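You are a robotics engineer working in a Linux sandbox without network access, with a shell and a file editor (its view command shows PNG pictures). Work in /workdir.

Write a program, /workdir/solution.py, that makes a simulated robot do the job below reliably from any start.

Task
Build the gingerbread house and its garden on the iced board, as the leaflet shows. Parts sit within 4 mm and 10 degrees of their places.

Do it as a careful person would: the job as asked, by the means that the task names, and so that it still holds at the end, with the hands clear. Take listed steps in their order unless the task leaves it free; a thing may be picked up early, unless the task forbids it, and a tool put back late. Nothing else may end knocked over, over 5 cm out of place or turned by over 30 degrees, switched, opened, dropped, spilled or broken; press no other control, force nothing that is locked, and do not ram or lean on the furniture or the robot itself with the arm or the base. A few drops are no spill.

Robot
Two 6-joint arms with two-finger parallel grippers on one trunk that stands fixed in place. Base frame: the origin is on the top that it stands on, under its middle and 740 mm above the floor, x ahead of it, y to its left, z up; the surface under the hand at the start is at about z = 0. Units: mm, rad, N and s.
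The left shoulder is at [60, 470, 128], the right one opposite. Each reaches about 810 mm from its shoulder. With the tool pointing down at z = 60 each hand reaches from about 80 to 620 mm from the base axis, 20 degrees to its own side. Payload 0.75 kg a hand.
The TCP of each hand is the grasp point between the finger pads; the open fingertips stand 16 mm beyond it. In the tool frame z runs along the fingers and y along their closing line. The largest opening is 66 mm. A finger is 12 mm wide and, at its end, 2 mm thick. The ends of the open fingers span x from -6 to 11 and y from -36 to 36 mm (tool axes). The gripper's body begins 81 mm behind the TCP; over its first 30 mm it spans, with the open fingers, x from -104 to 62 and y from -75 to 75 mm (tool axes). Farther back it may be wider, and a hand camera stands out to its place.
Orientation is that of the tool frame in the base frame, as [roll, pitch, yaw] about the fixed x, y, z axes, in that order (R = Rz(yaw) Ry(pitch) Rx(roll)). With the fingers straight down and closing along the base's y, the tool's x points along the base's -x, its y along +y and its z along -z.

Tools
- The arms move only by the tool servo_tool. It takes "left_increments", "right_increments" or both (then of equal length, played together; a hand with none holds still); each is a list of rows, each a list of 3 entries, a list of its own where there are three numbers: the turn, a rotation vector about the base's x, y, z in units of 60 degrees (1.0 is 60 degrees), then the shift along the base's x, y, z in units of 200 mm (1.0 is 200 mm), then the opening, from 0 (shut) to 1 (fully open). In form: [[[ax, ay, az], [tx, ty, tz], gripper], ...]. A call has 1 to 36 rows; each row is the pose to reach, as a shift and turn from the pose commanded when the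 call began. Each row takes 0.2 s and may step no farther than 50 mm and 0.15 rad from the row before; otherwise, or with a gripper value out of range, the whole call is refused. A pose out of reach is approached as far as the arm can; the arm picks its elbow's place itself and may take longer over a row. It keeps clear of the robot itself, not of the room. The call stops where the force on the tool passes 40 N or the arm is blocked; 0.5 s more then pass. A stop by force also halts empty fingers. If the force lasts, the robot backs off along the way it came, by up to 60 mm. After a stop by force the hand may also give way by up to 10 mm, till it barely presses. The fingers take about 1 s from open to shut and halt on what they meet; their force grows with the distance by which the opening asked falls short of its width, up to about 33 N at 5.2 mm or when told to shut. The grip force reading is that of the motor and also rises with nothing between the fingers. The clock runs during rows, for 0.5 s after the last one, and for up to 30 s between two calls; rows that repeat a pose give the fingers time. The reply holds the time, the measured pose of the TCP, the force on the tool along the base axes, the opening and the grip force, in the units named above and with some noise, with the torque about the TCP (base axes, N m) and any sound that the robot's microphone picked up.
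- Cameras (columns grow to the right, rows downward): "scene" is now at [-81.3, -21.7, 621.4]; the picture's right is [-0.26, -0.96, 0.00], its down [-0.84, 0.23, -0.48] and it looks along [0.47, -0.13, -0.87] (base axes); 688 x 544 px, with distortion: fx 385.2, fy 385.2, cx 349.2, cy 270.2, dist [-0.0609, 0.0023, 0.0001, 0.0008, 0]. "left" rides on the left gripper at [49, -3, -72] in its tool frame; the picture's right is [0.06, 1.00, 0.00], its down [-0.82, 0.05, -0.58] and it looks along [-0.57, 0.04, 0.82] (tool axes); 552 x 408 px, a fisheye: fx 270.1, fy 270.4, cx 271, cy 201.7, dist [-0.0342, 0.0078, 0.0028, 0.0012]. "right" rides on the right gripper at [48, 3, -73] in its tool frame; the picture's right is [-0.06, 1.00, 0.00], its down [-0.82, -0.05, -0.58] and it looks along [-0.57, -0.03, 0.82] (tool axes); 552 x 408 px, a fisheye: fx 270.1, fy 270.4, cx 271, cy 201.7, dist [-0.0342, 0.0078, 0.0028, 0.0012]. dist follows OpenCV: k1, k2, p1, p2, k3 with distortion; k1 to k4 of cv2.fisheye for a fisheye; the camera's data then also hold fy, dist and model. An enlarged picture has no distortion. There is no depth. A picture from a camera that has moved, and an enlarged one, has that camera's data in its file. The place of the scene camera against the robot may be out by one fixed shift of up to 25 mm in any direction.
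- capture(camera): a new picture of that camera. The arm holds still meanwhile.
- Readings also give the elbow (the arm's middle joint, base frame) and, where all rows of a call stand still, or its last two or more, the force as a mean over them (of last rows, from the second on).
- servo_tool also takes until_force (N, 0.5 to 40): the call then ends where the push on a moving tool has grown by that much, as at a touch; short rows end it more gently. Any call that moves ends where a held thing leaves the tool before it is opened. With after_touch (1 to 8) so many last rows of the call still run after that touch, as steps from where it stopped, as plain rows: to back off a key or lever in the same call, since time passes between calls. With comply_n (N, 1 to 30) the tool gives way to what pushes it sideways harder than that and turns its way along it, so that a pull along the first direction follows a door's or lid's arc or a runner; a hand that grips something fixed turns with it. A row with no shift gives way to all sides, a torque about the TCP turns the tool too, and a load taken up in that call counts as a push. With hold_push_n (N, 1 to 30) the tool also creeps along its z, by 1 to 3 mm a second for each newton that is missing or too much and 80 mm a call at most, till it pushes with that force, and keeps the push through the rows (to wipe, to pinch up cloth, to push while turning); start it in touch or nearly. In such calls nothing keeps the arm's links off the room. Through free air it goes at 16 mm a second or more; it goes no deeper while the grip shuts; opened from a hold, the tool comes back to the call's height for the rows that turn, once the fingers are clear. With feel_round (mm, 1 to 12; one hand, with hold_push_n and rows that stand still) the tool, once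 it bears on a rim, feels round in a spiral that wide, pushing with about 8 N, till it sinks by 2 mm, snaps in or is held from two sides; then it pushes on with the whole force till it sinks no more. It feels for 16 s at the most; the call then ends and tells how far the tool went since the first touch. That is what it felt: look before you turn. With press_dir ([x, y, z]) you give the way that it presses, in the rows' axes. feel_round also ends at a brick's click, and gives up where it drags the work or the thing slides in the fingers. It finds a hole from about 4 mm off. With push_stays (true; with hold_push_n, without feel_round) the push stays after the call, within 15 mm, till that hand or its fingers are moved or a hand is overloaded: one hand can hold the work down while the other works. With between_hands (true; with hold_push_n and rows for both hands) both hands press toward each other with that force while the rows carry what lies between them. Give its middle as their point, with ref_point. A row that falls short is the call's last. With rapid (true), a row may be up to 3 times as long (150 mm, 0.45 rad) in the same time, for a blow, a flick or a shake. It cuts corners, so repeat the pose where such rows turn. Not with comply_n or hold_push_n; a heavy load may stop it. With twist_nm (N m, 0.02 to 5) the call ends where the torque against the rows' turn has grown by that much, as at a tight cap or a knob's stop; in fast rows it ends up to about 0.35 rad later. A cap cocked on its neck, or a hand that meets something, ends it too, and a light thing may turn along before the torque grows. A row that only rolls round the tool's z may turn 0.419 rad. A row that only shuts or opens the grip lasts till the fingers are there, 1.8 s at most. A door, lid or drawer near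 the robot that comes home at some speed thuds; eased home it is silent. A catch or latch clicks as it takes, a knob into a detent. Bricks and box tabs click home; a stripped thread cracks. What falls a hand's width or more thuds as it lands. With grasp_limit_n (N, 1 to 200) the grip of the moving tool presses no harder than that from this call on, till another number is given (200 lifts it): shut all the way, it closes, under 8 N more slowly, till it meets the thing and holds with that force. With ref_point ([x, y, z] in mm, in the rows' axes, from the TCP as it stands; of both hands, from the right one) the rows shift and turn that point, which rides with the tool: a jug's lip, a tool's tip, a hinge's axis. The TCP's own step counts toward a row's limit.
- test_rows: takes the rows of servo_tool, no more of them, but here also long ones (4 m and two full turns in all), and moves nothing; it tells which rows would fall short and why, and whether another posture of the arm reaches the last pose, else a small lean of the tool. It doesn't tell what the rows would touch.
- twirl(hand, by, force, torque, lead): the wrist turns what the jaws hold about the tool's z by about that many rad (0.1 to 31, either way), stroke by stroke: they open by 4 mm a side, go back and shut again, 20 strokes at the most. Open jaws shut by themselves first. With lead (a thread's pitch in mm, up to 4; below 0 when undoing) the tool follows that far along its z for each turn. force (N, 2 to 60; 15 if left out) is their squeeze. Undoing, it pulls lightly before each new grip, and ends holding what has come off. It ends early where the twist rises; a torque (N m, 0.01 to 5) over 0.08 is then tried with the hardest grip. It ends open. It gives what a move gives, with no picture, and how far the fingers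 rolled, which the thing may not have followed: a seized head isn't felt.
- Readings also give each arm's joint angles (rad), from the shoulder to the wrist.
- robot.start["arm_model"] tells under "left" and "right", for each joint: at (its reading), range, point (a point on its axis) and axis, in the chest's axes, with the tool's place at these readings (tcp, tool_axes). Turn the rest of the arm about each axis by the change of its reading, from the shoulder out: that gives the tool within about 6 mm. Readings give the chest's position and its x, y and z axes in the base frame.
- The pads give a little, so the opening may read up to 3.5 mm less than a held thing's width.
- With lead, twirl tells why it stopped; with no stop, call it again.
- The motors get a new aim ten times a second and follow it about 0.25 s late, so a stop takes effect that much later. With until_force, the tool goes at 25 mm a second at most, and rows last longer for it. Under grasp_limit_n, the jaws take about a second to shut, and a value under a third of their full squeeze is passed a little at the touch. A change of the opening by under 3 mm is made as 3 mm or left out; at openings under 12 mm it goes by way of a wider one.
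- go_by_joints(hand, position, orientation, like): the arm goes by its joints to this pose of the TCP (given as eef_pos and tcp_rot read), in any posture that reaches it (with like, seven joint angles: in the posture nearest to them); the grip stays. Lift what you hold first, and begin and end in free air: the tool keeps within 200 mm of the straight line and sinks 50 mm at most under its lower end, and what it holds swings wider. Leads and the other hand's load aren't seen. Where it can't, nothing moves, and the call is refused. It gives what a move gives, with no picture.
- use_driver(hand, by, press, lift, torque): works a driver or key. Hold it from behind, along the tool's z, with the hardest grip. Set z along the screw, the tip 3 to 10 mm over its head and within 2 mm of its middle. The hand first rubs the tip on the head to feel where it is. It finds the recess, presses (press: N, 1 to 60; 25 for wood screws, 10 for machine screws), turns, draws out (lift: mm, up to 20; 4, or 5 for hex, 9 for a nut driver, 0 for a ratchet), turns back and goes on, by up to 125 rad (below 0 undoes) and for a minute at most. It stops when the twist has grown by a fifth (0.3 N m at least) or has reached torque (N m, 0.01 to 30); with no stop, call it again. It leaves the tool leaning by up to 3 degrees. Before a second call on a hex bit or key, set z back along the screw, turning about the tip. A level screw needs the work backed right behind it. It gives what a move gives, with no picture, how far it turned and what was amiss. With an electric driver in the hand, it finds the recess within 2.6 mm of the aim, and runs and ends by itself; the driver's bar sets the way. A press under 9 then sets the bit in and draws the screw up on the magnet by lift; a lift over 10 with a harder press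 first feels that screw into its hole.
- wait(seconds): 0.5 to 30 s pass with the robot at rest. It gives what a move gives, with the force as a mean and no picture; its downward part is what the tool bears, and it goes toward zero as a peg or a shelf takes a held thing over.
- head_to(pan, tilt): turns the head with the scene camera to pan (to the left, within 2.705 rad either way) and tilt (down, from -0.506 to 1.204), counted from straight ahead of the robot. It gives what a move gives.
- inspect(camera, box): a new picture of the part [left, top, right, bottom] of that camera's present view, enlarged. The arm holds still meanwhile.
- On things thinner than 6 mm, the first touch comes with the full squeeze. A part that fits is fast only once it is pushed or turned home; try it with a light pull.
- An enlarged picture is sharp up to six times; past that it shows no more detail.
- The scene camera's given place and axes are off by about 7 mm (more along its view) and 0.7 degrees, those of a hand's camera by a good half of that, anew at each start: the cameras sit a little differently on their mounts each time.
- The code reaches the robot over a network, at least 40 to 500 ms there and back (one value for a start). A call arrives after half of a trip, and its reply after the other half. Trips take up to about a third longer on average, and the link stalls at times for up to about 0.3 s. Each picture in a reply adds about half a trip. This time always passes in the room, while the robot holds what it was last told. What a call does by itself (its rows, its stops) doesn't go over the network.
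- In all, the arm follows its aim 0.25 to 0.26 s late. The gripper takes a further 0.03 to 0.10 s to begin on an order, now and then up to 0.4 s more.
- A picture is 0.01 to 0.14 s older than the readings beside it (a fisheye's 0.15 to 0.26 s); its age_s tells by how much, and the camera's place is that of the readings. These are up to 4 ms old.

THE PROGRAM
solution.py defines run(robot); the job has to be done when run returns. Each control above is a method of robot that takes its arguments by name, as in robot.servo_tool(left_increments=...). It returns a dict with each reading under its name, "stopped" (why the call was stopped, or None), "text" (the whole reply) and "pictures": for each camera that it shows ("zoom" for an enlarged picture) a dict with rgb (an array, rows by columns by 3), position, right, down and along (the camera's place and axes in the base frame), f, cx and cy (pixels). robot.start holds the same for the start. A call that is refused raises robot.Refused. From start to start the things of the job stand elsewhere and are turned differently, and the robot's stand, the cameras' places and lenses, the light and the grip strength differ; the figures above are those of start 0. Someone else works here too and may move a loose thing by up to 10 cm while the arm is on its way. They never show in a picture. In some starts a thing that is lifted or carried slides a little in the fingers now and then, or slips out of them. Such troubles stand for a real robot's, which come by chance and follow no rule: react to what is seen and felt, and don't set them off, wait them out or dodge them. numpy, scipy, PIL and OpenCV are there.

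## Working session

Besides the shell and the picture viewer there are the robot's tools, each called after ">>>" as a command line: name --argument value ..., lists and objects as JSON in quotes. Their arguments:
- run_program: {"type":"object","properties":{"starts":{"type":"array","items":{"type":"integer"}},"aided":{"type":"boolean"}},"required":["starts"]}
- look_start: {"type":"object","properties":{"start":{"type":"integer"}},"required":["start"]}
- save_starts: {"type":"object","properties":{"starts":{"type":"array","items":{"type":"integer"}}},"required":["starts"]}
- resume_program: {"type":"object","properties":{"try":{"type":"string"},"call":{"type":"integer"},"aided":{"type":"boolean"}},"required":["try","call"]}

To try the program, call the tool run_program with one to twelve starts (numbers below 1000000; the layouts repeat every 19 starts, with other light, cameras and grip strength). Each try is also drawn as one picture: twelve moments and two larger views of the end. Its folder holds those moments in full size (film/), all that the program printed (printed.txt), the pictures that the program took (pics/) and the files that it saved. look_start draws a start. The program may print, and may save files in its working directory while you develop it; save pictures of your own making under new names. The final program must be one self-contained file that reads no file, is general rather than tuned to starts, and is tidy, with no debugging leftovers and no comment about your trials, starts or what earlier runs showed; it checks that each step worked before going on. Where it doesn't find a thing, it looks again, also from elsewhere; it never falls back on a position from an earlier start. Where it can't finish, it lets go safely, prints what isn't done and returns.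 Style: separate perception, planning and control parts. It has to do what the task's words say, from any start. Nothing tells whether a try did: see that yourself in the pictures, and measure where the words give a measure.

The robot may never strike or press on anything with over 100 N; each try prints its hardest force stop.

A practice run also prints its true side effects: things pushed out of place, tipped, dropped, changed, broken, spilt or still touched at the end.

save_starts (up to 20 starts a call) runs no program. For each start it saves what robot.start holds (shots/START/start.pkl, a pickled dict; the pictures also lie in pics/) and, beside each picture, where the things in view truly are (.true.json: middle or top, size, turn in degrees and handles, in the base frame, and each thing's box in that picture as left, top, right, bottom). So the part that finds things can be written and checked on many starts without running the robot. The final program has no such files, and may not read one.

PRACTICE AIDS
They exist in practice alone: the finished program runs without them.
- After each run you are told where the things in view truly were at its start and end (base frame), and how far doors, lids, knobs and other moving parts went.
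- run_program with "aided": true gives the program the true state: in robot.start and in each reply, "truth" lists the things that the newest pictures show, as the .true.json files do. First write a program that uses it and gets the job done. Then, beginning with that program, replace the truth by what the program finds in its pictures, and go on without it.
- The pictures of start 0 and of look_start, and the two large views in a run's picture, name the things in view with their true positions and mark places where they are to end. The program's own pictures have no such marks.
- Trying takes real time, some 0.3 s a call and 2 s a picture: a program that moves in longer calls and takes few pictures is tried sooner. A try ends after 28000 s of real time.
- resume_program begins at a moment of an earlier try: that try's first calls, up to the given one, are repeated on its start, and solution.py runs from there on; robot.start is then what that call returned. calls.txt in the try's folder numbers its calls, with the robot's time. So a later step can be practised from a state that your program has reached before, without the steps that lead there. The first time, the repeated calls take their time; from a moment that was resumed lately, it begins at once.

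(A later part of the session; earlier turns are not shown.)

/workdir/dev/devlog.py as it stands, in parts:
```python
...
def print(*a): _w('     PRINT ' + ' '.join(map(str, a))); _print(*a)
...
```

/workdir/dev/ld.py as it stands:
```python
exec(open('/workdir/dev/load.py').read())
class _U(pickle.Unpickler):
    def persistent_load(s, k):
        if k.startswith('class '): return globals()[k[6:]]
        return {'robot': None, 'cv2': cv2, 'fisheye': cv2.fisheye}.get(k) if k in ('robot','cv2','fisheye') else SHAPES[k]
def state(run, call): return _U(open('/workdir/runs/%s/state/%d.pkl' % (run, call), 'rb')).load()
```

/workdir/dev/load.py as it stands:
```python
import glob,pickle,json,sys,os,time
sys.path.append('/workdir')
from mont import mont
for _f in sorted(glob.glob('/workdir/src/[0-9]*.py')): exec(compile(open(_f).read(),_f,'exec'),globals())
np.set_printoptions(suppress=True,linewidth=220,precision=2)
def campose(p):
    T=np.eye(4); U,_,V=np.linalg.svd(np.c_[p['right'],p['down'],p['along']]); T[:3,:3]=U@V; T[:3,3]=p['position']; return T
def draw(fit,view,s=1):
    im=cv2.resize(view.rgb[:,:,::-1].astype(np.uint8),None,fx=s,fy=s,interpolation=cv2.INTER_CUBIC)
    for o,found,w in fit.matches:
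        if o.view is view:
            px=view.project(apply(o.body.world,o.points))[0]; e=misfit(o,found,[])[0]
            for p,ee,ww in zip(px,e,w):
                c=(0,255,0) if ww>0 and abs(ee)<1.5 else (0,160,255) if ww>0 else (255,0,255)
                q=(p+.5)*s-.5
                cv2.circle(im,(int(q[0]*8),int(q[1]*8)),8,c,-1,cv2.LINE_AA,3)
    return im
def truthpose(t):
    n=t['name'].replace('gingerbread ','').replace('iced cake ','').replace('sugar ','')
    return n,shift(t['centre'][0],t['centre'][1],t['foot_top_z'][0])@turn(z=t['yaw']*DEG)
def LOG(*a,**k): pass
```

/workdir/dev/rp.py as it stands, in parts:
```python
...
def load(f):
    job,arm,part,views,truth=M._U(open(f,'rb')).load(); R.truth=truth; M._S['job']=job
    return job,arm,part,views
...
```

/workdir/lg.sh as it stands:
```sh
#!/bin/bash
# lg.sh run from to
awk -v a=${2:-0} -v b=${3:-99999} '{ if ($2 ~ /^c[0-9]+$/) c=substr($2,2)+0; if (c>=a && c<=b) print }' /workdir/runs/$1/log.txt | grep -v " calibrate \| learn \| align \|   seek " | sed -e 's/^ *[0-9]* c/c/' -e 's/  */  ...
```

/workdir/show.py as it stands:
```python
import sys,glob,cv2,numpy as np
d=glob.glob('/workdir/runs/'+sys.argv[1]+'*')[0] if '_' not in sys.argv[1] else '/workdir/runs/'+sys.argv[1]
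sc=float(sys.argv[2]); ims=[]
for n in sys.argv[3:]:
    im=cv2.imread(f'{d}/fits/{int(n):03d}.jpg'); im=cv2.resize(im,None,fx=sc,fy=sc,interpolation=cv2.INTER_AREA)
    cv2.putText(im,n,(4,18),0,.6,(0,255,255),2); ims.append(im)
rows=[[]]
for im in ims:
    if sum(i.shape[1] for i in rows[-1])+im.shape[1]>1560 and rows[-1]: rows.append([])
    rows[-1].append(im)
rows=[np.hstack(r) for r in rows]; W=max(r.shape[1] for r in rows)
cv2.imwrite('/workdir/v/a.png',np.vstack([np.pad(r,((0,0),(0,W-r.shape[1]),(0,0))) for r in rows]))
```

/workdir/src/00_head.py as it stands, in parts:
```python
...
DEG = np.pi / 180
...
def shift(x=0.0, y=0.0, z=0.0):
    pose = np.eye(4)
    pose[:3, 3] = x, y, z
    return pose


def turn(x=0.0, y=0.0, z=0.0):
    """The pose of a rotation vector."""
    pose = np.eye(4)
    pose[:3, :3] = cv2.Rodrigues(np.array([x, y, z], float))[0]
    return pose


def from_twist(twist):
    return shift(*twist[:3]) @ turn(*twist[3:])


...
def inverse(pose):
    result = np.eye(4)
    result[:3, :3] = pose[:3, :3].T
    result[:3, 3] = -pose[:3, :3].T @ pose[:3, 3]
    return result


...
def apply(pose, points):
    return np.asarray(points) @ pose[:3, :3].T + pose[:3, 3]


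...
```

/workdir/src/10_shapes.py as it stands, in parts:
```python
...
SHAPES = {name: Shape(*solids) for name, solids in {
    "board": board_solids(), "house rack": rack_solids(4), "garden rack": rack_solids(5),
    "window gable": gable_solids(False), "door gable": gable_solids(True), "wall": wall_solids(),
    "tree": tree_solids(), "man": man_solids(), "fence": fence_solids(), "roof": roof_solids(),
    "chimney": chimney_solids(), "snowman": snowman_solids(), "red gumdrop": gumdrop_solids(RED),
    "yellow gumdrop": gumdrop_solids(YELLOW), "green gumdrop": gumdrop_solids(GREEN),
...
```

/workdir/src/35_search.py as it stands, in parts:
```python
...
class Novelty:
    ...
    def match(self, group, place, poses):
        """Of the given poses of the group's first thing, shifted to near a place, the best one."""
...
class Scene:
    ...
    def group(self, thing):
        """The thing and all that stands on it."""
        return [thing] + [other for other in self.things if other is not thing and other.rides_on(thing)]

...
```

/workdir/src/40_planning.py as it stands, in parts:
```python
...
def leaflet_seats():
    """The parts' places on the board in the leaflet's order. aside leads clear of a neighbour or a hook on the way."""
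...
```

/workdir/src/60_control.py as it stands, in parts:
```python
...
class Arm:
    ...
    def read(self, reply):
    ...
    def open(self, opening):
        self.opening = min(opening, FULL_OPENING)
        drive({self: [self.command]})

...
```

View /workdir/v/a.png

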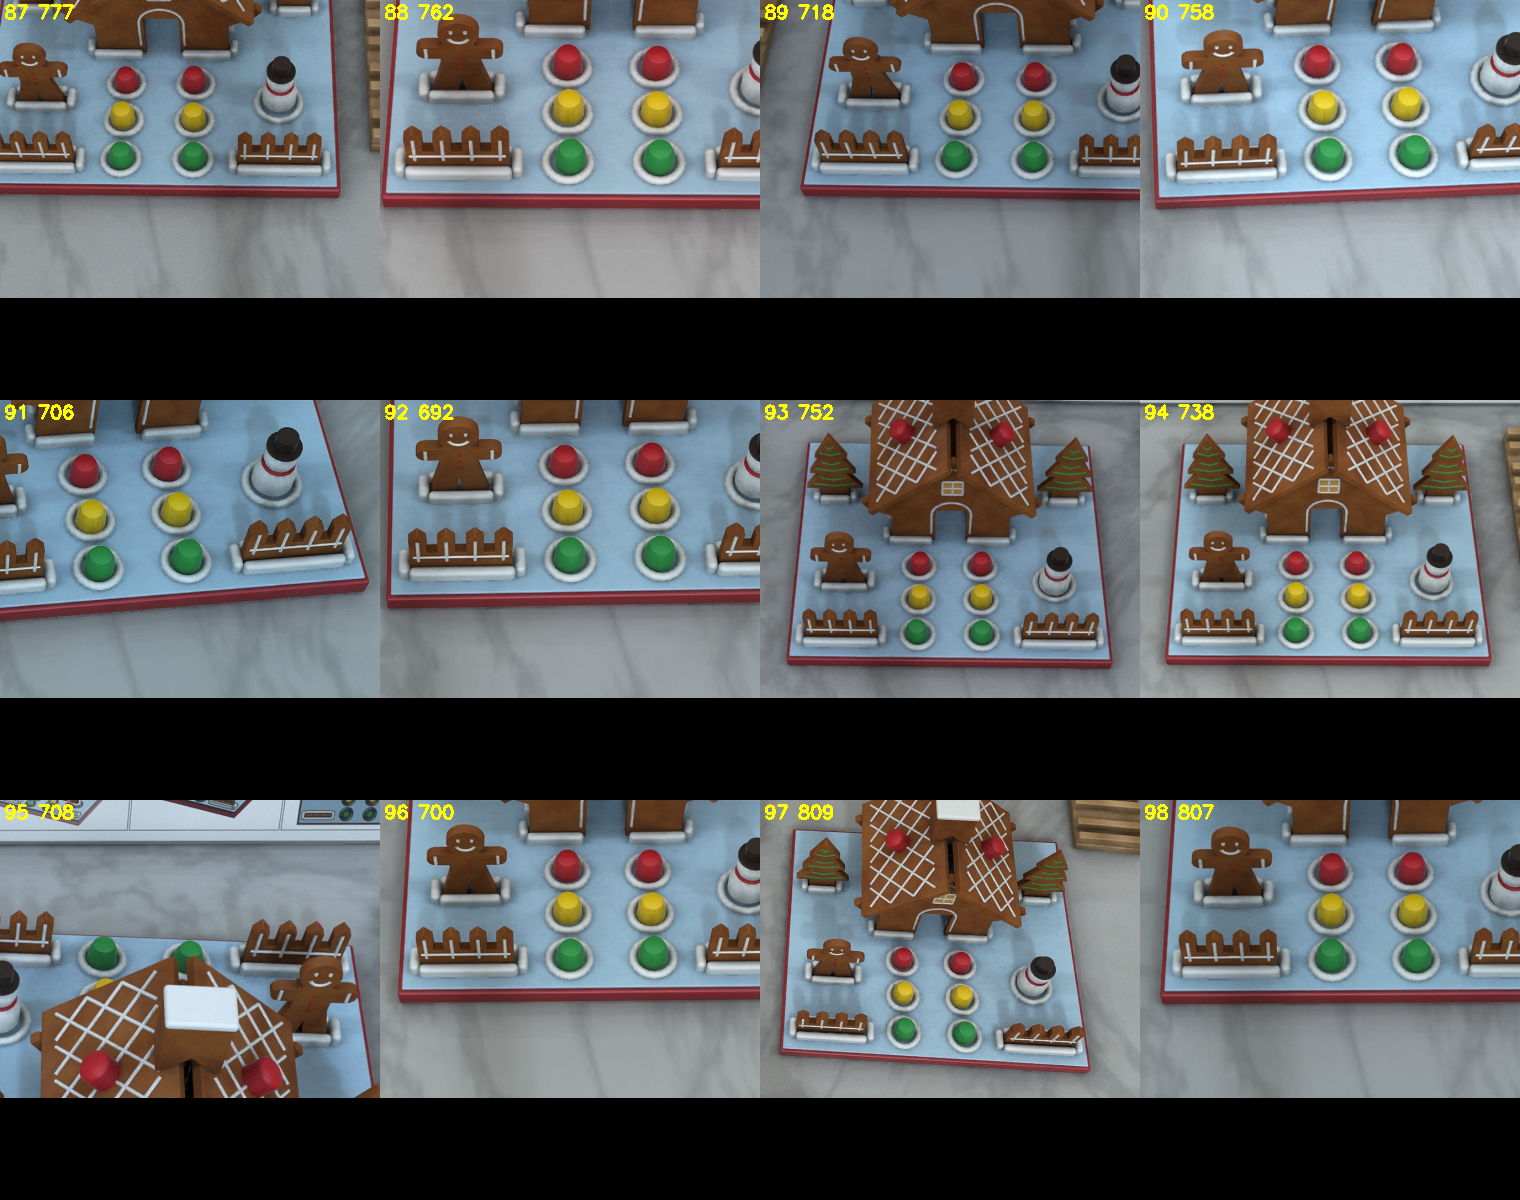

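```bash
cd /workdir; cat > dev/rel.py <<'E'
# rel.py glob name : true pose relative to the seat around each release
exec(open('/workdir/dev/ld.py').read())
import sys,glob,re
np.set_printoptions(precision=1,suppress=True,linewidth=200)
name=sys.argv[2]
for run in sorted(glob.glob('/workdir/runs/'+sys.argv[1])):
    T={}; f=open(run+'/truth.pkl','rb')
    try:
        while True: n,t=pickle.load(f); T[n]=t
    except EOFError: pass
    for l in open(run+'/log.txt'):
        if m:=re.match(r' *\d+ c(\d+) step (.*)',l): label=m.group(2).strip()
        if m:=re.match(r' *\d+ c(\d+) plan (.*?) (left|right) (\w+) [\d.]+ \[(.*?)\]',l): G=from_twist(np.array(m.group(5).split(),float)); kind=m.group(4)
        if m:=re.match(r' *\d+ c(\d+) lowered (.*?) \[(.*?)\]',l): c=int(m.group(1)); low=np.array(m.group(3).split(),float)
        if (m:=re.match(r' *\d+ c(\d+) placed (.*?) \[(.*?)\]',l)) and m.group(2)==name and kind=='seat':
            seat=next(s for s in leaflet_seats() if s.label==label); out=[]
            for n in (c,c+1,c+2):
                b=[t for t in T.get(n,[]) if 'board' in t['name']]
                if not b: out.append('-'); continue
                S=shift(*b[0]['centre'][:2])@turn(z=b[0]['yaw']*DEG)@seat.pose; P=[apply(inverse(S),t['centre'])-SHAPES[name].centre for t in T[n] if t['name'].endswith(name)]
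                P=[p for p in P if np.linalg.norm(p)<25]; out.append(str(P[0].round(0).astype(int)) if P else '-')
            print(run[-3:],label[:5],'tilt %2.0f'%np.degrees(np.arccos(min(-G[2,2],1))),'close.y %.1f'%abs(G[1,1]),'low',low[:3],*out,'seen',np.array(m.group(3).split(),float)[:3])
E
python dev/rel.py '027_*' roof; python dev/rel.py '027_*' snowman
```

```text
t87 left  tilt 26 close.y 1.0 low [-1.6 -0.3 -0.1] [-4  1  1] [0 5 0] [0 5 0] seen [0.3 4.9 0.6]
t87 left  tilt 37 close.y 1.0 low [-2.8 -0.7  1.4] [-5  0  2] [0 0 0] [0 0 0] seen [ 0.3 -0.5  0.5]
t87 right tilt 49 close.y 0.5 low [-0.9 -0.1 -0.5] [-2 -1  0] [ 1 -1  1] [ 1 -1  1] seen [ 0.3 -1.1  0.6]
t88 left  tilt 24 close.y 1.0 low [-1.5 -1.1 -1.4] [0 2 0] [0 1 0] [0 1 0] seen [-0.1 -1.6  0.3]
t88 right tilt 37 close.y 1.0 low [ 1.   0.3 -0.9] [-2 -1  0] [ 1 -4  1] [ 1 -3  1] seen [ 0.7 -3.9  0.6]
t88 right tilt 37 close.y 1.0 low [-0.3 -0.  -0.2] [-3 -1  2] [ 1 -3  0] [ 1 -2  1] seen [ 0.9 -3.2  0.8]
t89 left  tilt 14 close.y 0.8 low [ 0.8  0.  -0.4] [-2  0  0] [ 0 -1  0] [ 0 -1  0] seen [-0.5  0.4  0.9]
t89 right tilt 47 close.y 1.0 low [-0.4  0.2  0.4] [-2  0  1] [0 0 0] [0 0 0] seen [ 0.2 -0.8  0. ]
t90 left  tilt 26 close.y 1.0 low [-0.6  0.4  0.3] [-3  2  1] [0 1 0] [0 1 0] seen [0.4 1.1 0.4]
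t90 right tilt 23 close.y 1.0 low [-1.4  0.9 -0.3] [-3  0  1] [ 0 -2  0] [ 0 -1  0] seen [ 0.4 -0.3  0.4]
t91 left  tilt 11 close.y 1.0 low [-1.1 -0.8 -0.8] [-1  1  1] [0 2 0] [0 2 0] seen [-0.5 -1.9  0.7]
t91 right tilt 34 close.y 1.0 low [-0.7 -0.4  0.6] [-1  0  1] [ 0 -2  0] [ 0 -1  0] seen [0.1 0.8 0.1]
t92 left  tilt 14 close.y 1.0 low [ 0.6  0.7 -1. ] [-2  2  1] [1 5 0] [1 3 0] seen [1.  3.1 0.9]
t92 right tilt 26 close.y 1.0 low [-0.2  0.2  0.3] [-2  0  1] [-1  1 -1] [0 1 0] seen [-0.3  0.5  0.2]
t93 left  tilt 26 close.y 1.0 low [0.3 0.  0.1] [-2  0  0] [0 0 0] [0 0 0] seen [0.3 0.1 0.7]
t93 right tilt 37 close.y 1.0 low [ 0.4 -0.6 -0.2] [-2 -3  2] [ 1 -3  0] [ 1 -3  0] seen [ 0.4 -2.   0.5]
t94 left  tilt 26 close.y 1.0 low [-1.2 -1.9  1.1] [-3 -2  2] [ 1 -1  0] [ 1 -1  0] seen [ 0.7 -0.3  0.9]
t94 right tilt 34 close.y 1.0 low [ 0.1  0.2 -0.2] [-1 -1  1] [ 0 -1  0] [ 0 -1  0] seen [-0.  -1.3  0.2]
t95 left  tilt 24 close.y 1.0 low [ 1.1  0.3 -0.3] [-2 -1  1] [1 0 1] [1 0 1] seen [0.7 0.1 0.5]
t95 right tilt 25 close.y 1.0 low [ 0.8 -0.5  0.2] [-2  1  2] [-1  1 -1] [-1  1 -1] seen [0.3 0.6 0.1]
t96 left  tilt 23 close.y 1.0 low [-0.3  0.3 -0.4] [-2  1  1] [1 0 0] [1 0 0] seen [0.8 0.4 0.8]
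t96 right tilt 25 close.y 1.0 low [ 0.6  0.3 -0.4] [-2 -1  2] [ 0 -1  0] [ 0 -1  0] seen [ 0.2 -1.1  0.1]
t97 left  tilt 11 close.y 1.0 low [ 1.4 -0.2 -0. ] [0 1 2] [0 1 0] [0 1 0] seen [0.4 0.7 0.4]
t97 right tilt 49 close.y 0.5 low [-0.1 -0.7 -0.9] [-5 -2  1] [ 0 -3  0] [ 0 -3  0] seen [ 0.8 -2.2  0.3]
t98 left  tilt 25 close.y 1.0 low [ 0.4 -0.2 -0.3] [-2  1  1] [0 1 0] [0 1 0] seen [0.2 1.6 0.4]
t98 right tilt 23 close.y 1.0 low [ 1.6  0.4 -0. ] [0 0 0] [ 1 -1  1] [ 1 -1  1] seen [ 0.5 -0.1  0.7]
t87 snowm tilt  0 close.y 0.3 low [-0.2  1.8  2.4] [1 3 2] [1 3 1] [1 3 1] seen [0.2 2.2 1.5]
t88 snowm tilt  0 close.y 0.3 low [0.2 0.3 0.9] [1 2 1] [1 1 1] [1 1 1] seen [0.4 0.2 1.5]
t89 snowm tilt 12 close.y 0.7 low [ 1.  -0.5  0.4] [2 2 1] [2 2 1] [2 2 1] seen [ 0.9 -0.5 -0.1]
t90 snowm tilt  0 close.y 0.3 low [ 0.2 -0.2  0.7] [ 0 -1  1] [ 0 -1  1] [ 0 -1  1] seen [ 0.2 -0.3  1.4]
t91 snowm tilt  0 close.y 0.3 low [-0.1  0.7  0.5] [0 1 1] [0 1 1] [0 1 1] seen [-0.1  0.6  1.4]
t92 snowm tilt  0 close.y 0.3 low [-0.5  0.1  0.8] [0 1 1] [0 1 1] [0 1 1] seen [-0.3  0.6  1.5]
t93 snowm tilt  2 close.y 1.0 low [ 0.7 -0.3  1. ] [ 0 -2  1] [-1 -2  1] [-1 -2  1] seen [ 0.5 -0.6  1.5]
t94 snowm tilt 13 close.y 0.7 low [-1.4  0.8  0.6] [2 0 1] [2 0 1] [2 0 1] seen [-1.4  0.6  1.3]
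t95 snowm tilt 11 close.y 0.9 low [-0.3  1.2  0.6] [1 1 1] [1 1 1] [1 1 1] seen [-0.   1.4  1.3]
t96 snowm tilt  0 close.y 0.3 low [0.4 0.2 0.8] [1 1 1] [1 1 1] [1 1 1] seen [0.4 0.5 1.4]
t97 snowm tilt  2 close.y 0.9 low [0.4 0.6 1.1] [-1  1  1] [-1  1  1] [-1  1  1] seen [0.5 0.7 1.3]
t98 snowm tilt 63 close.y 0.3 low [ 0.9 -0.4  0.8] [ 0 -2  2] [ 0 -4  1] [ 0 -4  1] seen [-0.1  3.3  1.3]
```

```bash
cd /workdir; grep -n "snowman" runs/027_start98/log.txt | sed 's/  */ /g' | cut -c1-190 | tail -16; cat src/35_search.py
```

```text
369:1292 c441 confirm snowman True [-0.1 -0.2 0.1 -0.2 0.6 0.3] #161 98/131
370:1292 c441 plan snowman right seat 0.70 [-2.5 9.4 23.1 1.3 1.7 -0.8] 45
372:1295 c442 confirm snowman True [ 0.1 -0.1 0.1 0. 0. 0.2] #162 100/132
373:1302 c445 locate snowman True [-1.1 -0.9 -0.9 -2.2 1.2 1.4] corr [-0.2 0.1 0. -0. 0. 0. ] #163 153/183 ERR [-0.9 -1.1 -2.3] tilt 89/95
375:1305 c447 gripped snowman 24.20 25 [ 0.2 -1.3 1.3 0. -0.2 0. ]
378:1322 c452 locate snowman True [-0.5 0.5 0.3 1.9 1.5 0.1] corr [ 0.1 -0.7 0.4 0. -0.1 -0.1] #165 73/124 | 48/55 3/3 5/5 ERR [ 0.7 -0.6 -0.5] tilt 2/6
381:1330 c456 locate snowman True [-0. -0.8 0.2 -1.2 -0. 0.2] corr [-0.2 -0.7 0.7 -0.1 -0.1 -0.1] #167 91/157 | 50/60 3/3 9/10 ERR [ 0.7 -0.5 0. ] tilt 1/4
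383:1330 c456 hovering snowman [-0.1 -0.4 -0.8 -1.1 -0. 0.4]
384:1332 c457 lowered snowman [ 1.3 -0.8 0.9 -0.2 -0.5 -0.1]
385:1333 c458 lowered snowman [ 0.9 -0.4 0.8 -0. -0.3 0.2]
387:1341 c463 locate snowman True [-0.1 3.3 1.3 -0.8 -0.1 -0.5] corr [ 0. -1. 0.5 -0. -0.2 -0.1] #169 147/174 | 0/0 7/7 14/24 ERR [0.7 1.1 0.2] tilt 1/0
388:1341 c463 placed snowman [-0.1 3.3 1.3 -0.8 -0.1 -0.5]
392:1350 c466 agreement snowman 0.58 inf
394:1352 c467 confirm snowman True [ 0.4 -0.7 0.1 0.4 -0. 0. ] #171 83/86
669:2058 c742 agreement snowman 0.61 inf
671:2059 c743 confirm snowman True [-0.1 -0. 0. 0.2 -0. 0. ] #276 82/85


# ======================================================================================================================
# Perception: searching pictures for things
# ======================================================================================================================

WORK_AREA = np.array([[-40.0, -690.0], [740.0, 690.0]])
RACK_LOADS = {"house rack": ("wall", "wall", "door gable", "window gable"),
              "garden rack": ("fence", "fence", "man", "tree", "tree")}
BISCUITS = {name for names in RACK_LOADS.values() for name in names}
LOOSE_PARTS = ("roof", "roof", "chimney", "snowman", *("red gumdrop", "yellow gumdrop", "green gumdrop") * 2)


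class Thing(Frame):
    """A named shape. It is lost while its pose isn't known.

    showing is how well it last agreed with the scene camera's picture, source is the pose that it was taken from,
    and haunts are the places where it was lost since it was last gripped.
    """

    def __init__(self, name, pose=np.eye(4), parent=None, lost=False):
        super().__init__(pose, None, SHAPES[name], parent)
        self.name, self.lost, self.showing, self.source, self.haunts = name, lost, None, None, []

    @property
    def centre(self):
        return apply(self.world, self.shape.centre)

    @property
    def points(self):
        return apply(self.world, self.shape.points)

    def remoteness(self, place):
        """How far a place is from the nearest haunt, as a share of how far a falling thing gets."""
        return min((np.linalg.norm((place - haunt)[:2]) / 120 for haunt in self.haunts), default=0)

    def doubt_place(self, shifts, turns):
        """Set the doubt from standard deviations along and about the world's axes, at the thing's centre."""
        carry = carry_twist(shift(*-self.centre) @ self.world)
        self.doubt = carry @ spread(shifts, turns) @ carry.T

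    def doubt_rest(self, size):
        """Set the doubt of a thing at rest whose place is unsure by about this many mm and degrees."""
        upright = self.world[2, 2] > 0.98
        if upright and self.name in BISCUITS:
            self.doubt = spread((size, size, 0.3), (size, 0.3, size))
        elif upright and self.parent is None:
            self.doubt_place((size, size, 0.2), (0.1, 0.1, size))
        else:
            self.doubt_place((size, size, size / 2), size)


def surroundings(points, margin):
    """The corners of a box round the points that is wider by the margin."""
    return box(*zip(points.min(0) - (margin, margin, 0), points.max(0) + (margin, margin, margin / 2)), WHITE)[0]


def is_round(name):
    return name == "snowman" or name.endswith("gumdrop")


def grounded(name, attitude):
    """The pose of a thing in this attitude on the top, with its centre over the origin."""
    shape = SHAPES[name]
    return shift(*-apply(attitude, shape.centre)[:2], -apply(attitude, shape.points)[:, 2].min().round()) @ attitude


def attitudes(name, fallen):
    """The way up in which a thing stands or, some 30 degrees apart, all the ways up in which it may have fallen."""
    return [turn(x=tilt) @ turn(z=spin) for tilt in np.arange(7 if fallen else 1) * np.pi / 6
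            for spin in np.linspace(0, np.pi, 1 if is_round(name) else max(round(6 * np.sin(tilt)), 1), False)]


def resting_poses(name, attitude, step):
    """The different poses of a thing in an attitude over the origin, with its yaw in steps."""
    span = 2 * np.pi
    if abs(attitude[2, 2]) > 0.999 and name not in ("board", *RACK_LOADS):
        span = step if is_round(name) else np.pi
    return [turn(z=yaw) @ grounded(name, attitude) for yaw in np.arange(0, span - step / 2, step)]


def pixel_grid(xs, ys):
    return np.stack(np.meshgrid(xs, ys), -1).astype(float)


def widen(mask, pixels):
    disc = cv2.getStructuringElement(cv2.MORPH_ELLIPSE, (2 * pixels + 1,) * 2)
    return cv2.dilate(mask.astype(np.uint8), disc) > 0


def in_work_area(places, margin=0):
    return ((places[..., :2] > WORK_AREA[0] + margin) & (places[..., :2] < WORK_AREA[1] - margin)).all(-1)


def known_colours(view, bodies):
    """The colour that the known things give to each pixel, worked out on every other one."""
    grid = pixel_grid(*(np.arange(0.5, size + 0.5, 2) for size in view.size))
    colours = first_hits(view, grid.reshape(-1, 2), bodies)[1].reshape(grid.shape[:2])
    return colours.repeat(2, 0).repeat(2, 1)[:view.size[1], :view.size[0]]


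def lightness(view):
    """How much brighter each pixel is than the bare top would be there, as a logarithm."""
    grid, light = pixel_grid(*(np.arange(size) for size in view.size)), view.looks[..., 3]
    across, down = np.moveaxis(grid / view.size - 0.5, -1, 0)
    terms = np.stack([np.ones_like(down), across, down, across ** 2, across * down, down ** 2], -1)
    pale = view.likeness(MARBLE) > 0.9
    top = pale & in_work_area(view.on_level(grid, 0), 60)
    top = top if top.mean() > 0.1 else pale | (pale.mean() < 0.1)
    level = np.median(light[top])
    for slack in (0.4, 0.25, 0.15):
        sure = top & (np.abs(light - level) < slack)
        known = terms[sure][::7]
        level = terms @ np.linalg.solve(known.T @ known + np.diag([1e-3] + [5] * 5), known.T @ light[sure][::7])
    return (light - level).astype(np.float32)


def agreement(view, thing, bodies):
    """How well the view's colours agree, from 0 to 1, where a thing should show; None if too little of it would."""
    pixels = view.project(thing.points)[0]
    pixels = pixel_grid(*np.linspace(pixels.min(0), pixels.max(0), 24).T).reshape(-1, 2)
    depths, colours = first_hits(view, pixels, [thing])
    coloured = (colours != MARBLE) & (colours != WHITE)
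    shows = coloured & view.holds(pixels) & (depths <= first_hits(view, pixels, bodies)[0])
    if shows.sum() <= 0.3 * coloured.sum():
        return None
    seen, drawn = pick_up(view.looks, pixels[shows, None])[:, 0, :3], LOOKS[colours[shows]]
    return 2 * (seen * drawn).sum() / (seen ** 2 + drawn ** 2).sum()


Match = namedtuple("Match", "score place pose")


def merit(match):
    """A match's score, with a little added for being the right way up."""
    return match.score + 0.02 * match.pose[2, 2]


def best_first(matches):
    return sorted(matches, key=merit, reverse=True)


class Novelty:
    """What a view shows beyond the known things, as looks in which the bare top is zero and white is below it."""

    LOOKS = LOOKS.copy()
    LOOKS[[WHITE, BLUE], 2] = -0.3, -0.17

    def __init__(self, view, bodies):
        self.view, self.bodies, known = view, bodies, known_colours(view, bodies)
        near_known, light = widen(known != MARBLE, 3), lightness(view)
        self.looks = view.looks[..., :3].copy()
        self.looks[..., 2] -= np.clip(1.3 * light - 0.08, 0, 0.3) * view.likeness(WHITE) * ~near_known
        busy = cv2.morphologyEx(light, cv2.MORPH_GRADIENT, np.ones((5, 5))) > 0.3
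        odd = ~widen(~busy, 1) | (np.linalg.norm(self.looks, axis=2) > 0.17)
        self.cluttered = ~widen(~widen(~widen(~(odd & ~near_known), 1), 4), 3)
        for colour in np.unique(known[known != MARBLE]):
            near, look = widen(known == colour, 3), self.LOOKS[colour]
            share = np.clip(self.looks[near] @ look / (look @ look), 0, 1.45)
            misses = np.linalg.norm(self.looks[near] - share[:, None] * look, axis=1)
            self.looks[near] *= (misses > 0.1 + 0.15 * share * np.linalg.norm(look))[:, None]

    def seeds(self, thing, fallen):
        """Places in the work area, not hemmed in by clutter, where the thing's colours gather at about its size.

        The likeliest come first. A fallen thing that shows against a known one is taken to lie on something low.
        """
        shape = thing.shape
        blobs = np.max([np.maximum(1 - np.linalg.norm(self.looks - look, axis=2) / np.linalg.norm(look), 0)
                        for look in self.LOOKS[np.unique(shape.colours[:shape.bulk])]], axis=0)
        middle = self.view.on_level(self.view.size / 2, 0)
        size = min(0.45 * shape.radius * self.view.f / self.view.project(middle)[1], 50)
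        peaks = cv2.GaussianBlur(blobs, (0, 0), 0.7 * size) - 0.7 * cv2.GaussianBlur(blobs, (0, 0), 2 * size)
        rows, columns = np.nonzero((peaks == cv2.dilate(peaks, np.ones((2 * int(size) + 3,) * 2))) & (peaks > 0.02))
        pixels = np.c_[columns, rows]
        floors = 14.0 * fallen * np.isfinite(first_hits(self.view, pixels, self.bodies)[0])
        places = np.c_[self.view.on_level(pixels, floors[:, None] + (8 if fallen else shape.centre[2]))[:, :2], floors]
        likelihoods = peaks[rows, columns] / [1 + fallen * thing.remoteness(place) ** 2 for place in places]
        angles = np.arange(16) * np.pi / 8
        ring = (shape.radius + 22) * np.c_[np.cos(angles), np.sin(angles), 0 * angles]
        return [place for place in places[np.argsort(-likelihoods)] if in_work_area(place, 30)
                and (shape.radius > 75 or self.is_cluttered(place * (1, 1, 0) + ring).mean() < 0.6)]

    def match(self, group, place, poses):
        """Of the given poses of the group's first thing, shifted to near a place, the best one."""
        view, thing, half, reach = self.view, group[0], 24, 11
        thing.pose, eye = shift(*place) @ poses[0], view.camera.world[:3, 3]
        points = np.concatenate([body.points for body in group])
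        centre = np.r_[place[:2], (place[2] + points[:, 2].max()) / 2]
        middle, depth = view.project(centre)
        cell = 1.2 * np.linalg.norm(points - centre, axis=1).max() * view.f / depth / half
        grid = middle + cell * pixel_grid(*[np.arange(-half - reach, half + reach + 1)] * 2)
        blur = np.hypot(1.2 / cell, 0.8)
        depths = first_hits(view, grid.reshape(-1, 2), self.bodies)[0].reshape(grid.shape[:2])
        low = eye[2] + depths * view.rays(grid)[..., 2] < place[2] + 10
        shows = ((depths > np.linalg.norm(centre - eye)) | low) & view.holds(grid, 0)
        patch = cv2.GaussianBlur(pick_up(self.looks, grid) * shows[..., None], (0, 0), 0.8)
        shows = shows.astype(np.float32).clip(0.3, 1)
        power, pixels = (patch ** 2).sum(2), grid[reach:-reach, reach:-reach].reshape(-1, 2)
        best = Match(0, place, poses[0])
        for pose in poses:
            thing.pose = shift(*place) @ pose
            colours = first_hits(view, pixels, group)[1].reshape(2 * half + 1, -1)
            drawn = cv2.GaussianBlur(self.LOOKS[colours], (0, 0), blur)
            window = widen(colours != MARBLE, 3 + int(blur)).astype(np.float32)
            shared, seen, sought = (cv2.matchTemplate(image, template, cv2.TM_CCORR) for image, template in
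                                    ((patch, drawn), (power, window), (shows, (drawn ** 2).sum(2))))
            scores = 2 * shared / (seen + sought + 1e-3)
            if scores.max() > best.score:
                offset = cell * (np.array(np.unravel_index(scores.argmax(), scores.shape)[::-1]) - reach)
                best = Match(scores.max(), place + view.on_level(middle + offset, centre[2]) - centre, pose)
        return best

    def candidates(self, group, fallen):
        """Likely places of the group's first thing, the best first."""
        thing, radius, places = group[0], group[0].shape.radius, []
        poses = [resting_poses(thing.name, attitude, (30 if fallen else 20) * DEG)
                 for attitude in attitudes(thing.name, fallen)]
        seeds = self.seeds(thing, fallen)[:4 if fallen else max(600 // len(poses[0]), 20) if radius < 40 else 8]
        matches = [self.match(group, place, some) for place in seeds for some in poses]
        for match in sorted(matches, key=lambda match: 0.15 * fallen * thing.remoteness(match.place) - match.score):
            if match.score > 0.5 and all(np.linalg.norm(match.place - other) > radius / 2 for other in places):
                places.append(match.place)
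        return places

    def close_matches(self, group, place, fallen):
        """The few best poses of the group's first thing near a place, each turned in ever finer steps to suit."""
        name, matches = group[0].name, []
        ways = list(itertools.product(*[(0, *SIDES) if fallen else [0]] * 2, (0, *SIDES)))
        for match in best_first(self.match(group, place, resting_poses(name, attitude, (24 if fallen else 15) * DEG))
                                for attitude in attitudes(name, fallen))[:6]:
            for step in (12, 8, 5, 3)[not fallen:]:
                poses = [grounded(name, turn(*np.multiply(way, step * DEG)) @ match.pose) for way in ways]
                match = self.match(group, match.place, poses)
            matches.append(match)
        return best_first(matches)[:4]

    def is_cluttered(self, points):
        columns, rows = np.clip(self.view.project(points)[0].round(), 0, self.view.size - 1).astype(int).T
        return self.cluttered[rows, columns]

    def clutter(self, places):
        """For places on the top, the greatest height that something unknown standing there could have."""
        heights, rising = np.zeros(len(places), np.float32), np.arange(len(places))
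        for height in np.arange(0, 400, 5):
            rising = rising[self.is_cluttered(np.c_[places[rising], np.full(len(rising), height)])]
            heights[rising] = height + 5
        return heights


def verdict(fit, things, view=None):
    """True if the fit found the things' outlines, False if it didn't, and None if too little of them should show."""
    met, sought = np.sum([fit.support(thing, view) for thing in things], axis=0)
    return None if sought < 20 else bool(met > 0.42 * sought)


class Scene:
    """The things of the job and where they are. The world's axes are the robot's, as the scene camera gives them."""

    def __init__(self):
        self.board = Thing("board", lost=True)
        self.things, self.grippers = [self.board], []
        floor, pitch = rack_layout()
        for name, load in RACK_LOADS.items():
            rack = Thing(name, lost=True)
            self.things += [rack] + [Thing(part, shift(0, (index - (len(load) - 1) / 2) * pitch, floor), rack, True)
                                     for index, part in enumerate(load)]
        self.things += [Thing(name, lost=True) for name in LOOSE_PARTS]

    @property
    def known(self):
        return [thing for thing in self.things if not thing.lost]

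    @property
    def bodies(self):
        return self.known + self.grippers

    def group(self, thing):
        """The thing and all that stands on it."""
        return [thing] + [other for other in self.things if other is not thing and other.rides_on(thing)]

    def members(self, thing):
        return [member for member in self.group(thing) if not member.lost]

    def suspect(self, place, radius):
        """Have the biscuits on the board near a place looked at closely in the next review."""
        for thing in self.members(self.board):
            if thing.name in BISCUITS and np.linalg.norm(thing.centre - place) < thing.shape.radius + radius:
                thing.showing = np.inf

    def lose(self, thing):
        thing.attach(None)
        thing.haunts.insert(0, thing.centre * (1, 1, 0))
        for member in self.group(thing):
            member.lost, member.showing = True, None

    def confirm(self, eye, thing):
        """Look closely at a known thing and correct its pose. It is lost if it should show there and doesn't."""
        targets = [thing] if thing is self.board else self.members(thing)
        slotted = thing.name in BISCUITS and thing.parent is not None
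        view = eye.view(surroundings(np.concatenate([target.points for target in targets]), 15 + 15 * slotted))
        thing.doubt_rest(0.7 if thing.parent is self.board else 2.5)
        fit = Fit([thing], [(view, targets)], self.bodies)
        if slotted:
            fit.seek(thing.world @ shift(z=2) @ turn(z=np.pi / 2), (3, 9, 0, 0, 7, 0), (0, -19, 19))
        else:
            fit.seek(shift(*thing.centre), (9, 9, 0, 0, 0, 10))
        seen = verdict(fit, targets)
        LOG("confirm", thing.name, seen, fit.departure() / np.repeat([1, DEG], 3), fit=fit)
        if not seen:
            fit.undo()
        if seen is False and (thing.parent is not self.board or (agreement(view, thing, self.bodies) or 1) < 0.7):
            self.lose(thing)

    def examine(self, eye, thing, place, fallen):
        """Look closely at a place. If the lost thing is there, it is found."""
        group, bodies = self.group(thing), self.bodies
        thing.pose, reach = shift(*place), thing.shape.radius + 20
        top = max(member.points[:, 2].max() for member in group)
        view = eye.view(box(*(middle + np.multiply(SIDES, reach) for middle in place[:2]), (0, top), WHITE)[0])
        novelty, loose, fits = Novelty(view, bodies), fallen or not eye.settled, []
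        LOG("shot", self, thing, place, view, fallen)
        matches = novelty.close_matches(group, place, fallen)
        for match, quarter in itertools.product(matches, range(4 if thing is self.board else 1)):
            thing.pose = shift(*match.place) @ match.pose @ turn(z=quarter * np.pi / 2)
            thing.doubt_place((8, 8, 15 if loose else 0.2), 8 if loose else (0.1, 0.1, 8))
            fit = Fit([thing], [(view, group)], bodies + group).scan(shift(*thing.centre), (12, 12, 0, 0, 0, 6))
            fit.refine((24, 16) * fallen + (12, 8, 5, 3))
            met, sought = np.sum([fit.support(member) for member in group], axis=0)
            fits.append((met / max(sought, 1), merit(match), thing.pose, verdict(fit, group), fit))
        share, score, thing.pose, seen, fit = max(fits, key=lambda entry: entry[0] + entry[1])
        LOG("examine", thing.name, place.round(), round(score, 2), round(share, 2), fit=fit)
        if seen and share > 0.6 and score + share > 1.52:
            for member in group:
                member.lost = False
        return not thing.lost

    def search(self, eye, things, fallen=False, view=None):
        """Look for those of the things that are lost in a camera's whole view. No biscuit stands by itself."""
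        view = view or eye.view()
        for name in dict.fromkeys(thing.name for thing in things):
            lost = [thing for thing in things if thing.name == name and thing.lost]
            if lost and (fallen or name not in BISCUITS):
                for place in Novelty(view, self.bodies).candidates(self.group(lost[0]), fallen)[:len(lost) + 3 - fallen]:
                    if lost and self.examine(eye, lost[0], place, fallen):
                        lost.pop(0)

    def review(self, eye, view):
        """Check that the known things are still where they were, and search for those that are lost."""
        for thing in self.known:
            held = thing.parent is not None and thing.parent not in self.things
            share = None if thing.lost or held else agreement(view, thing, self.bodies)
            if share is not None and share < (0.65 if thing.showing is None else thing.showing - 0.05):
                LOG("agreement", thing.name, share, thing.showing)
                self.confirm(eye, thing)
            thing.showing = share
        self.search(eye, [thing for thing in self.things if thing.parent is None], view=view)

    def level(self, eye):
        """Correct the scene camera's pose so that the board, as that camera found it, lies flat on the top."""
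        flat = shift(*self.board.pose[:2, 3]) @ turn(z=yaw_of(self.board.pose))
        eye.frame.pose, self.board.pose = flat @ inverse(self.board.pose) @ eye.frame.pose, flat
        eye.settled = True
```

```bash
cd /workdir; python dev/rel.py '026_*' roof | cut -c1-120; for r in 87 88 92; do grep -A12 "gripped roof" runs/027_start$r/log.txt | grep "gripped roof\|locate roof\|lowered\|placed" | sed 's/  */ /g; s/corr \[[^]]*\]//; s/#.*ERR/ERR/' | cut -c1-120 | head -21; echo; done
```

```text
t75 left  tilt 26 close.y 1.0 low [ 0.5 -1.  -0.7] [-1  0  1] [ 0 -1  0] [ 0 -1  0] seen [-0.1  0.   0. ]
t75 right tilt 34 close.y 1.0 low [ 0.1 -0.2 -0.3] [-1 -1  2] [ 1 -1  1] [ 1 -1  1] seen [ 0.8 -1.1  1. ]
t76 left  tilt 24 close.y 1.0 low [ 1.8 -0.6  0.5] [ 0 -2  3] [ 1 -1  1] [ 1 -1  1] seen [ 0.7 -1.1  0.4]
t76 right tilt 26 close.y 1.0 low [-1.1  0.1 -0.1] [-2  2  1] [-1  2 -1] [-1  2 -1] seen [-0.   1.5  0.1]
t77 left  tilt 23 close.y 1.0 low [0.8 0.3 0. ] [0 1 1] [0 0 0] [0 0 0] seen [0.5 0.9 0.6]
t77 right tilt 25 close.y 1.0 low [-1.7  0.3 -0.5] [-3 -1  2] [ 1 -1  0] [ 1 -1  0] seen [ 0.5 -1.   0.4]
t78 left  tilt 11 close.y 1.0 low [-1.5 -0.1 -0.6] [0 2 3] [0 1 0] [0 1 0] seen [-0.8 -1.3  0.1]
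t78 right tilt 49 close.y 0.5 low [ 1.7 -0.3  0.4] [-1  0  1] [ 0 -1  0] [ 0 -1  0] seen [ 0.5 -0.8  0.2]
t79 left  tilt 25 close.y 1.0 low [ 0.  -0.5 -0.3] [-2  0  1] [0 0 0] [0 0 0] seen [0.3 0.7 0.5]
t79 right tilt 24 close.y 1.0 low [ 1.2 -0.1  0.6] [-1  0  2] [1 1 1] [1 1 1] seen [-0.4 -1.1  0.5]
t80 left  tilt 26 close.y 1.0 low [ 0.1 -0.4 -0.6] [-1  0  1] [0 0 0] [0 0 0] seen [0.3 0.5 0.5]
t80 right tilt 34 close.y 1.0 low [ 1.8 -2.3  1. ] [-2  1  1] [0 1 0] [0 1 0] seen [-0.3 -1.3  0.6]
t81 left  tilt 24 close.y 1.0 low [ 0.  -0.7  1.3] [-1  2  3] [0 1 0] [0 1 0] seen [0.5 0.5 0.2]
t81 right tilt 38 close.y 0.9 low [ 0.  -1.2  1.3] [0 1 2] [0 0 0] [0 0 0] seen [-0.3 -0.2  0.5]
t82 left  tilt 26 close.y 1.0 low [-1.5 -1.3  1. ] [-3 -1  2] [ 1 -1  1] [ 1 -1  1] seen [ 1.  -0.5  1. ]
t82 right tilt 46 close.y 0.7 low [-0.3  0.5  1.3] [ 0 -1  2] [-1 -1  0] [-1 -1  0] seen [-0.4 -0.5 -0.4]
t83 left  tilt 25 close.y 1.0 low [ 0.3  0.9 -0.1] [-1 -1  0] [ 0 -1  0] [ 0 -1  0] seen [-0.   0.7  0.5]
t84 left  tilt 26 close.y 1.0 low [ 0.5 -0.1 -0.1] [0 0 1] [0 2 0] [0 1 0] seen [0.2 1.7 0.6]
t84 right tilt 36 close.y 1.0 low [0.8 1.1 0.1] [-1 -1  2] [ 0 -1  0] [ 0 -1  0] seen [ 0.6 -0.1  0.4]
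t85 left  tilt 25 close.y 1.0 low [ 0.8 -0.9  1.1] [-1  1  3] [0 0 0] [0 0 0] seen [0.5 0.3 0.6]
t85 right tilt 37 close.y 0.8 low [ 1.5  0.5 -1.1] [0 0 0] [0 0 0] [0 0 0] seen [ 0.4 -0.3  0.3]
t86 left  tilt 23 close.y 1.0 low [-0.3 -0.1  0.8] [-1  1  2] [0 1 0] [0 1 0] seen [ 0.1 -1.2 -0.1]
t86 right tilt 26 close.y 1.0 low [ 0.1  0.8 -0.1] [-2 -3  1] [ 0 -2  0] [ 0 -2  0] seen [-0.7  2.2  0.7]
 551 c205 gripped roof 16.30 18 [ 0.5 -0.7 1. 0.1 0.2 -0.2]
 567 c210 locate roof True [ 0.2 -0.3 -1.8 1.3 -0.6 1.2]  ERR [ 1.9 -1.9 -1.4] tilt 40/40
 579 c214 locate roof True [ 0.1 -0.2 0.4 0.1 -0. 0.1]  ERR [ 1. -0.9 -0. ] tilt 40/41
 585 c217 lowered roof [ 0.8 0.6 -0.9 0.2 -0. -0.2]
 587 c218 lowered roof [-1.6 -0.3 -0.1 -0.3 0.2 0.1]
 598 c223 locate roof True [ 0.3 4.9 0.6 -0. -0.1 -0.1]  ERR [ 0.2 0.1 -0. ] tilt 40/40
 633 c235 gripped roof 16.60 18 [-0.6 2.5 1. -0.3 -0.3 0.1]
 646 c240 locate roof True [-0.4 -0.1 -2.3 1.1 -0.6 1.5]  ERR [ 1.8 -2.5 -1.5] tilt 40/40
 658 c244 locate roof True [-0. -0.1 -0. 0.2 -0.1 0.1]  ERR [ 1. -0.6 -0.6] tilt 40/40
 664 c247 lowered roof [-1. -0.5 0.2 0. -0.2 0.2]
 665 c248 lowered roof [-2.8 -0.7 1.4 -0.1 -0.1 0. ]
 673 c253 locate roof True [ 0.3 -0.5 0.5 -0.4 -0.1 0.4]  ERR [ 0.7 -0.1 0.5] tilt 40/40
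 708 c266 gripped roof 16.60 18 [-0.1 -0.4 0.6 0.2 -0.2 -0. ]
 730 c272 locate roof True [-0.1 1.4 -0.6 0.6 0.3 1. ]  ERR [-0.3 4.6 -2.6] tilt 40/39
 741 c276 locate roof True [-0.2 0.1 0. 0.1 0.2 0.2]  ERR [-0.5 0.6 0.2] tilt 41/40
 746 c278 lowered roof [ 0.5 -0.3 -0.4 0. -0.1 0.1]
 748 c279 lowered roof [-0.9 -0.1 -0.5 -0.1 -0. 0.2]
 758 c284 locate roof True [ 0.3 -1.1 0.6 -0.3 -0.1 0.5]  ERR [-0.1 0.3 -0.1] tilt 40/40

 731 c232 gripped roof 16.80 18 [ 0.2 -0.7 -0.1 -0. -0.1 0.2]
 747 c237 locate roof True [-0.2 0.1 -1.1 -0.8 0.9 1.1]  ERR [-1.8 0.6 -0.7] tilt 39/40
 759 c241 locate roof True [-0.1 0.1 0.1 0. 0. -0.1]  ERR [-1.6 0.5 0.4] tilt 40/41
 763 c242 lowered roof [-0.2 -2.2 0.3 -0.3 -0.1 0.2]
 765 c243 lowered roof [-1.5 -1.1 -1.4 -0.2 0. -0.3]
 772 c248 locate roof True [-0.1 -1.6 0.3 0.1 0.1 -0.1]  ERR [-1.2 -1.2 0.8] tilt 40/40
 805 c260 gripped roof 16.60 18 [ 1.5 0.7 -0.4 -0. -0. 0.1]
 828 c266 locate roof True [ 1.5 -0.6 -1.3 -0.7 -0.7 -0.5]  ERR [ 2.5 5.2 -2.3] tilt 39/40
 841 c270 locate roof True [ 0.2 0.1 -0.2 0. 0. -0.1]  ERR [ 0.9 2.3 -0.9] tilt 40/40
 845 c272 lowered roof [ 1.1 -0.2 -0.1 -0. 0.1 -0.1]
 847 c273 lowered roof [ 1. 0.3 -0.9 0.2 0.1 -0.1]
 856 c278 locate roof True [ 0.7 -3.9 0.6 0.2 -0.1 -0.1]  ERR [-0.5 0.3 -0.5] tilt 40/40
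 884 c288 gripped roof 16.40 18 [ 2.7 2.1 -1.3 -0.3 0.1 -0.1]
 896 c293 locate roof True [ 0.9 -0.5 -1.1 -0.6 -0.6 -0.3]  ERR [ 1.9 3.5 -2. ] tilt 40/40
 906 c297 locate roof True [-0. -0. -0.1 -0.1 0.2 -0.1]  ERR [ 0.7 2.9 -1.5] tilt 40/41
 910 c299 lowered roof [ 0.7 0.6 0.5 0.3 -0.1 -0.1]
 912 c300 lowered roof [-0.3 -0. -0.2 -0.2 0. 0.2]
 919 c305 locate roof True [ 0.9 -3.2 0.8 -0.3 -0.1 0.4]  ERR [-0.3 0. -0.2] tilt 40/40

 569 c200 gripped roof 16.50 18 [-0.5 -0.3 -0.3 -0. -0.3 0.2]
 584 c205 locate roof True [ 2.7 0.3 -1.5 1. -0.7 0.9]  ERR [ 2.4 -1.9 -2.3] tilt 39/40
 597 c209 locate roof True [ 0.1 -0.1 -0. 0.2 0. 0.1]  ERR [ 2.3 -1.6 -1. ] tilt 40/41
 602 c211 lowered roof [ 0.5 0.2 -0. 0. -0. -0. ]
 604 c212 lowered roof [ 0.6 0.7 -1. -0.2 -0.1 0.1]
 614 c217 locate roof True [ 1. 3.1 0.9 0. -0.1 -0.1]  ERR [1.2 0.6 0.9] tilt 40/40
 649 c229 gripped roof 16.70 18 [-0.9 -0.4 -0.3 0. -0.1 -0. ]
 666 c234 locate roof True [-0.3 0.1 0. -0.5 -0.6 -0.8]  ERR [ 0.8 2.5 -1.5] tilt 40/40
 678 c238 locate roof True [ 0.4 0.1 -0.1 -0.6 -0. -0.5]  ERR [-0.5 0.8 -0.5] tilt 40/40
 683 c240 lowered roof [-0.5 0.8 0.5 -0.1 0.1 0.2]
 685 c241 lowered roof [-0.2 0.2 0.3 -0.1 -0.1 -0.1]
 694 c246 locate roof True [-0.3 0.5 0.2 0.2 -0. -0.1]  ERR [-0.7 0.4 -0.5] tilt 40/40
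```

```bash
cd /workdir; ./lg.sh 027_start88 262 279 200 | grep -v agreement; python show.py 027_start88 0.75 $(./lg.sh 027_start88 270 270 300 | grep -o '#[0-9]*' | tr -d '#')
```

```text
c266 board [-0.1 0.3 0.1 0. 0. 0.] corr [-0.3 0.2 0.4 -0.1 -0.2 0.1] #98 261/326 | 364/380
c266 locate roof True [1.5 -0.6 -1.3 -0.7 -0.7 -0.5] corr [-0.3 5.4 2.1 -0. -0. 0.2] #99 477/555 | 499/559 2/34 5/8 ERR [2.5 5.2 -2.3] tilt 39/40
c270 board [0.1 -0.5 -0. -0. 0. 0.] corr [-0.1 0.3 0.1 -0.1 -0.1 0.] #100 119/124 | 201/252
c270 locate roof True [0.2 0.1 -0.2 0. 0. -0.1] corr [0.6 2.5 0.2 0.3 -0.1 -0.1] #101 522/612 | 506/562 9/16 5/6 ERR [0.9 2.3 -0.9] tilt 40/40
c271 settle right [0.5 0.2 1.3 0.1 0.2 -0.1]
c271 hovering roof [0.5 0.2 1.3 0.1 0.2 -0.1]
c272 lowered roof [1.1 -0.2 -0.1 -0. 0.1 -0.1]
c273 lowered roof [1. 0.3 -0.9 0.2 0.1 -0.1]
c278 board [0. 0.1 0. 0. -0. 0.] corr [-0.2 0.2 0.2 -0.1 -0.1 -0.] #102 141/171 | 218/303
c278 locate roof True [0.7 -3.9 0.6 0.2 -0.1 -0.1] corr [0.3 0.2 0.1 -0.1 -0.2 -0.1] #103 804/837 | 722/768 49/51 5/5 ERR [-0.5 0.3 -0.5] tilt 40/40
c278 placed roof [0.7 -3.9 0.6 0.2 -0.1 -0.1]
```

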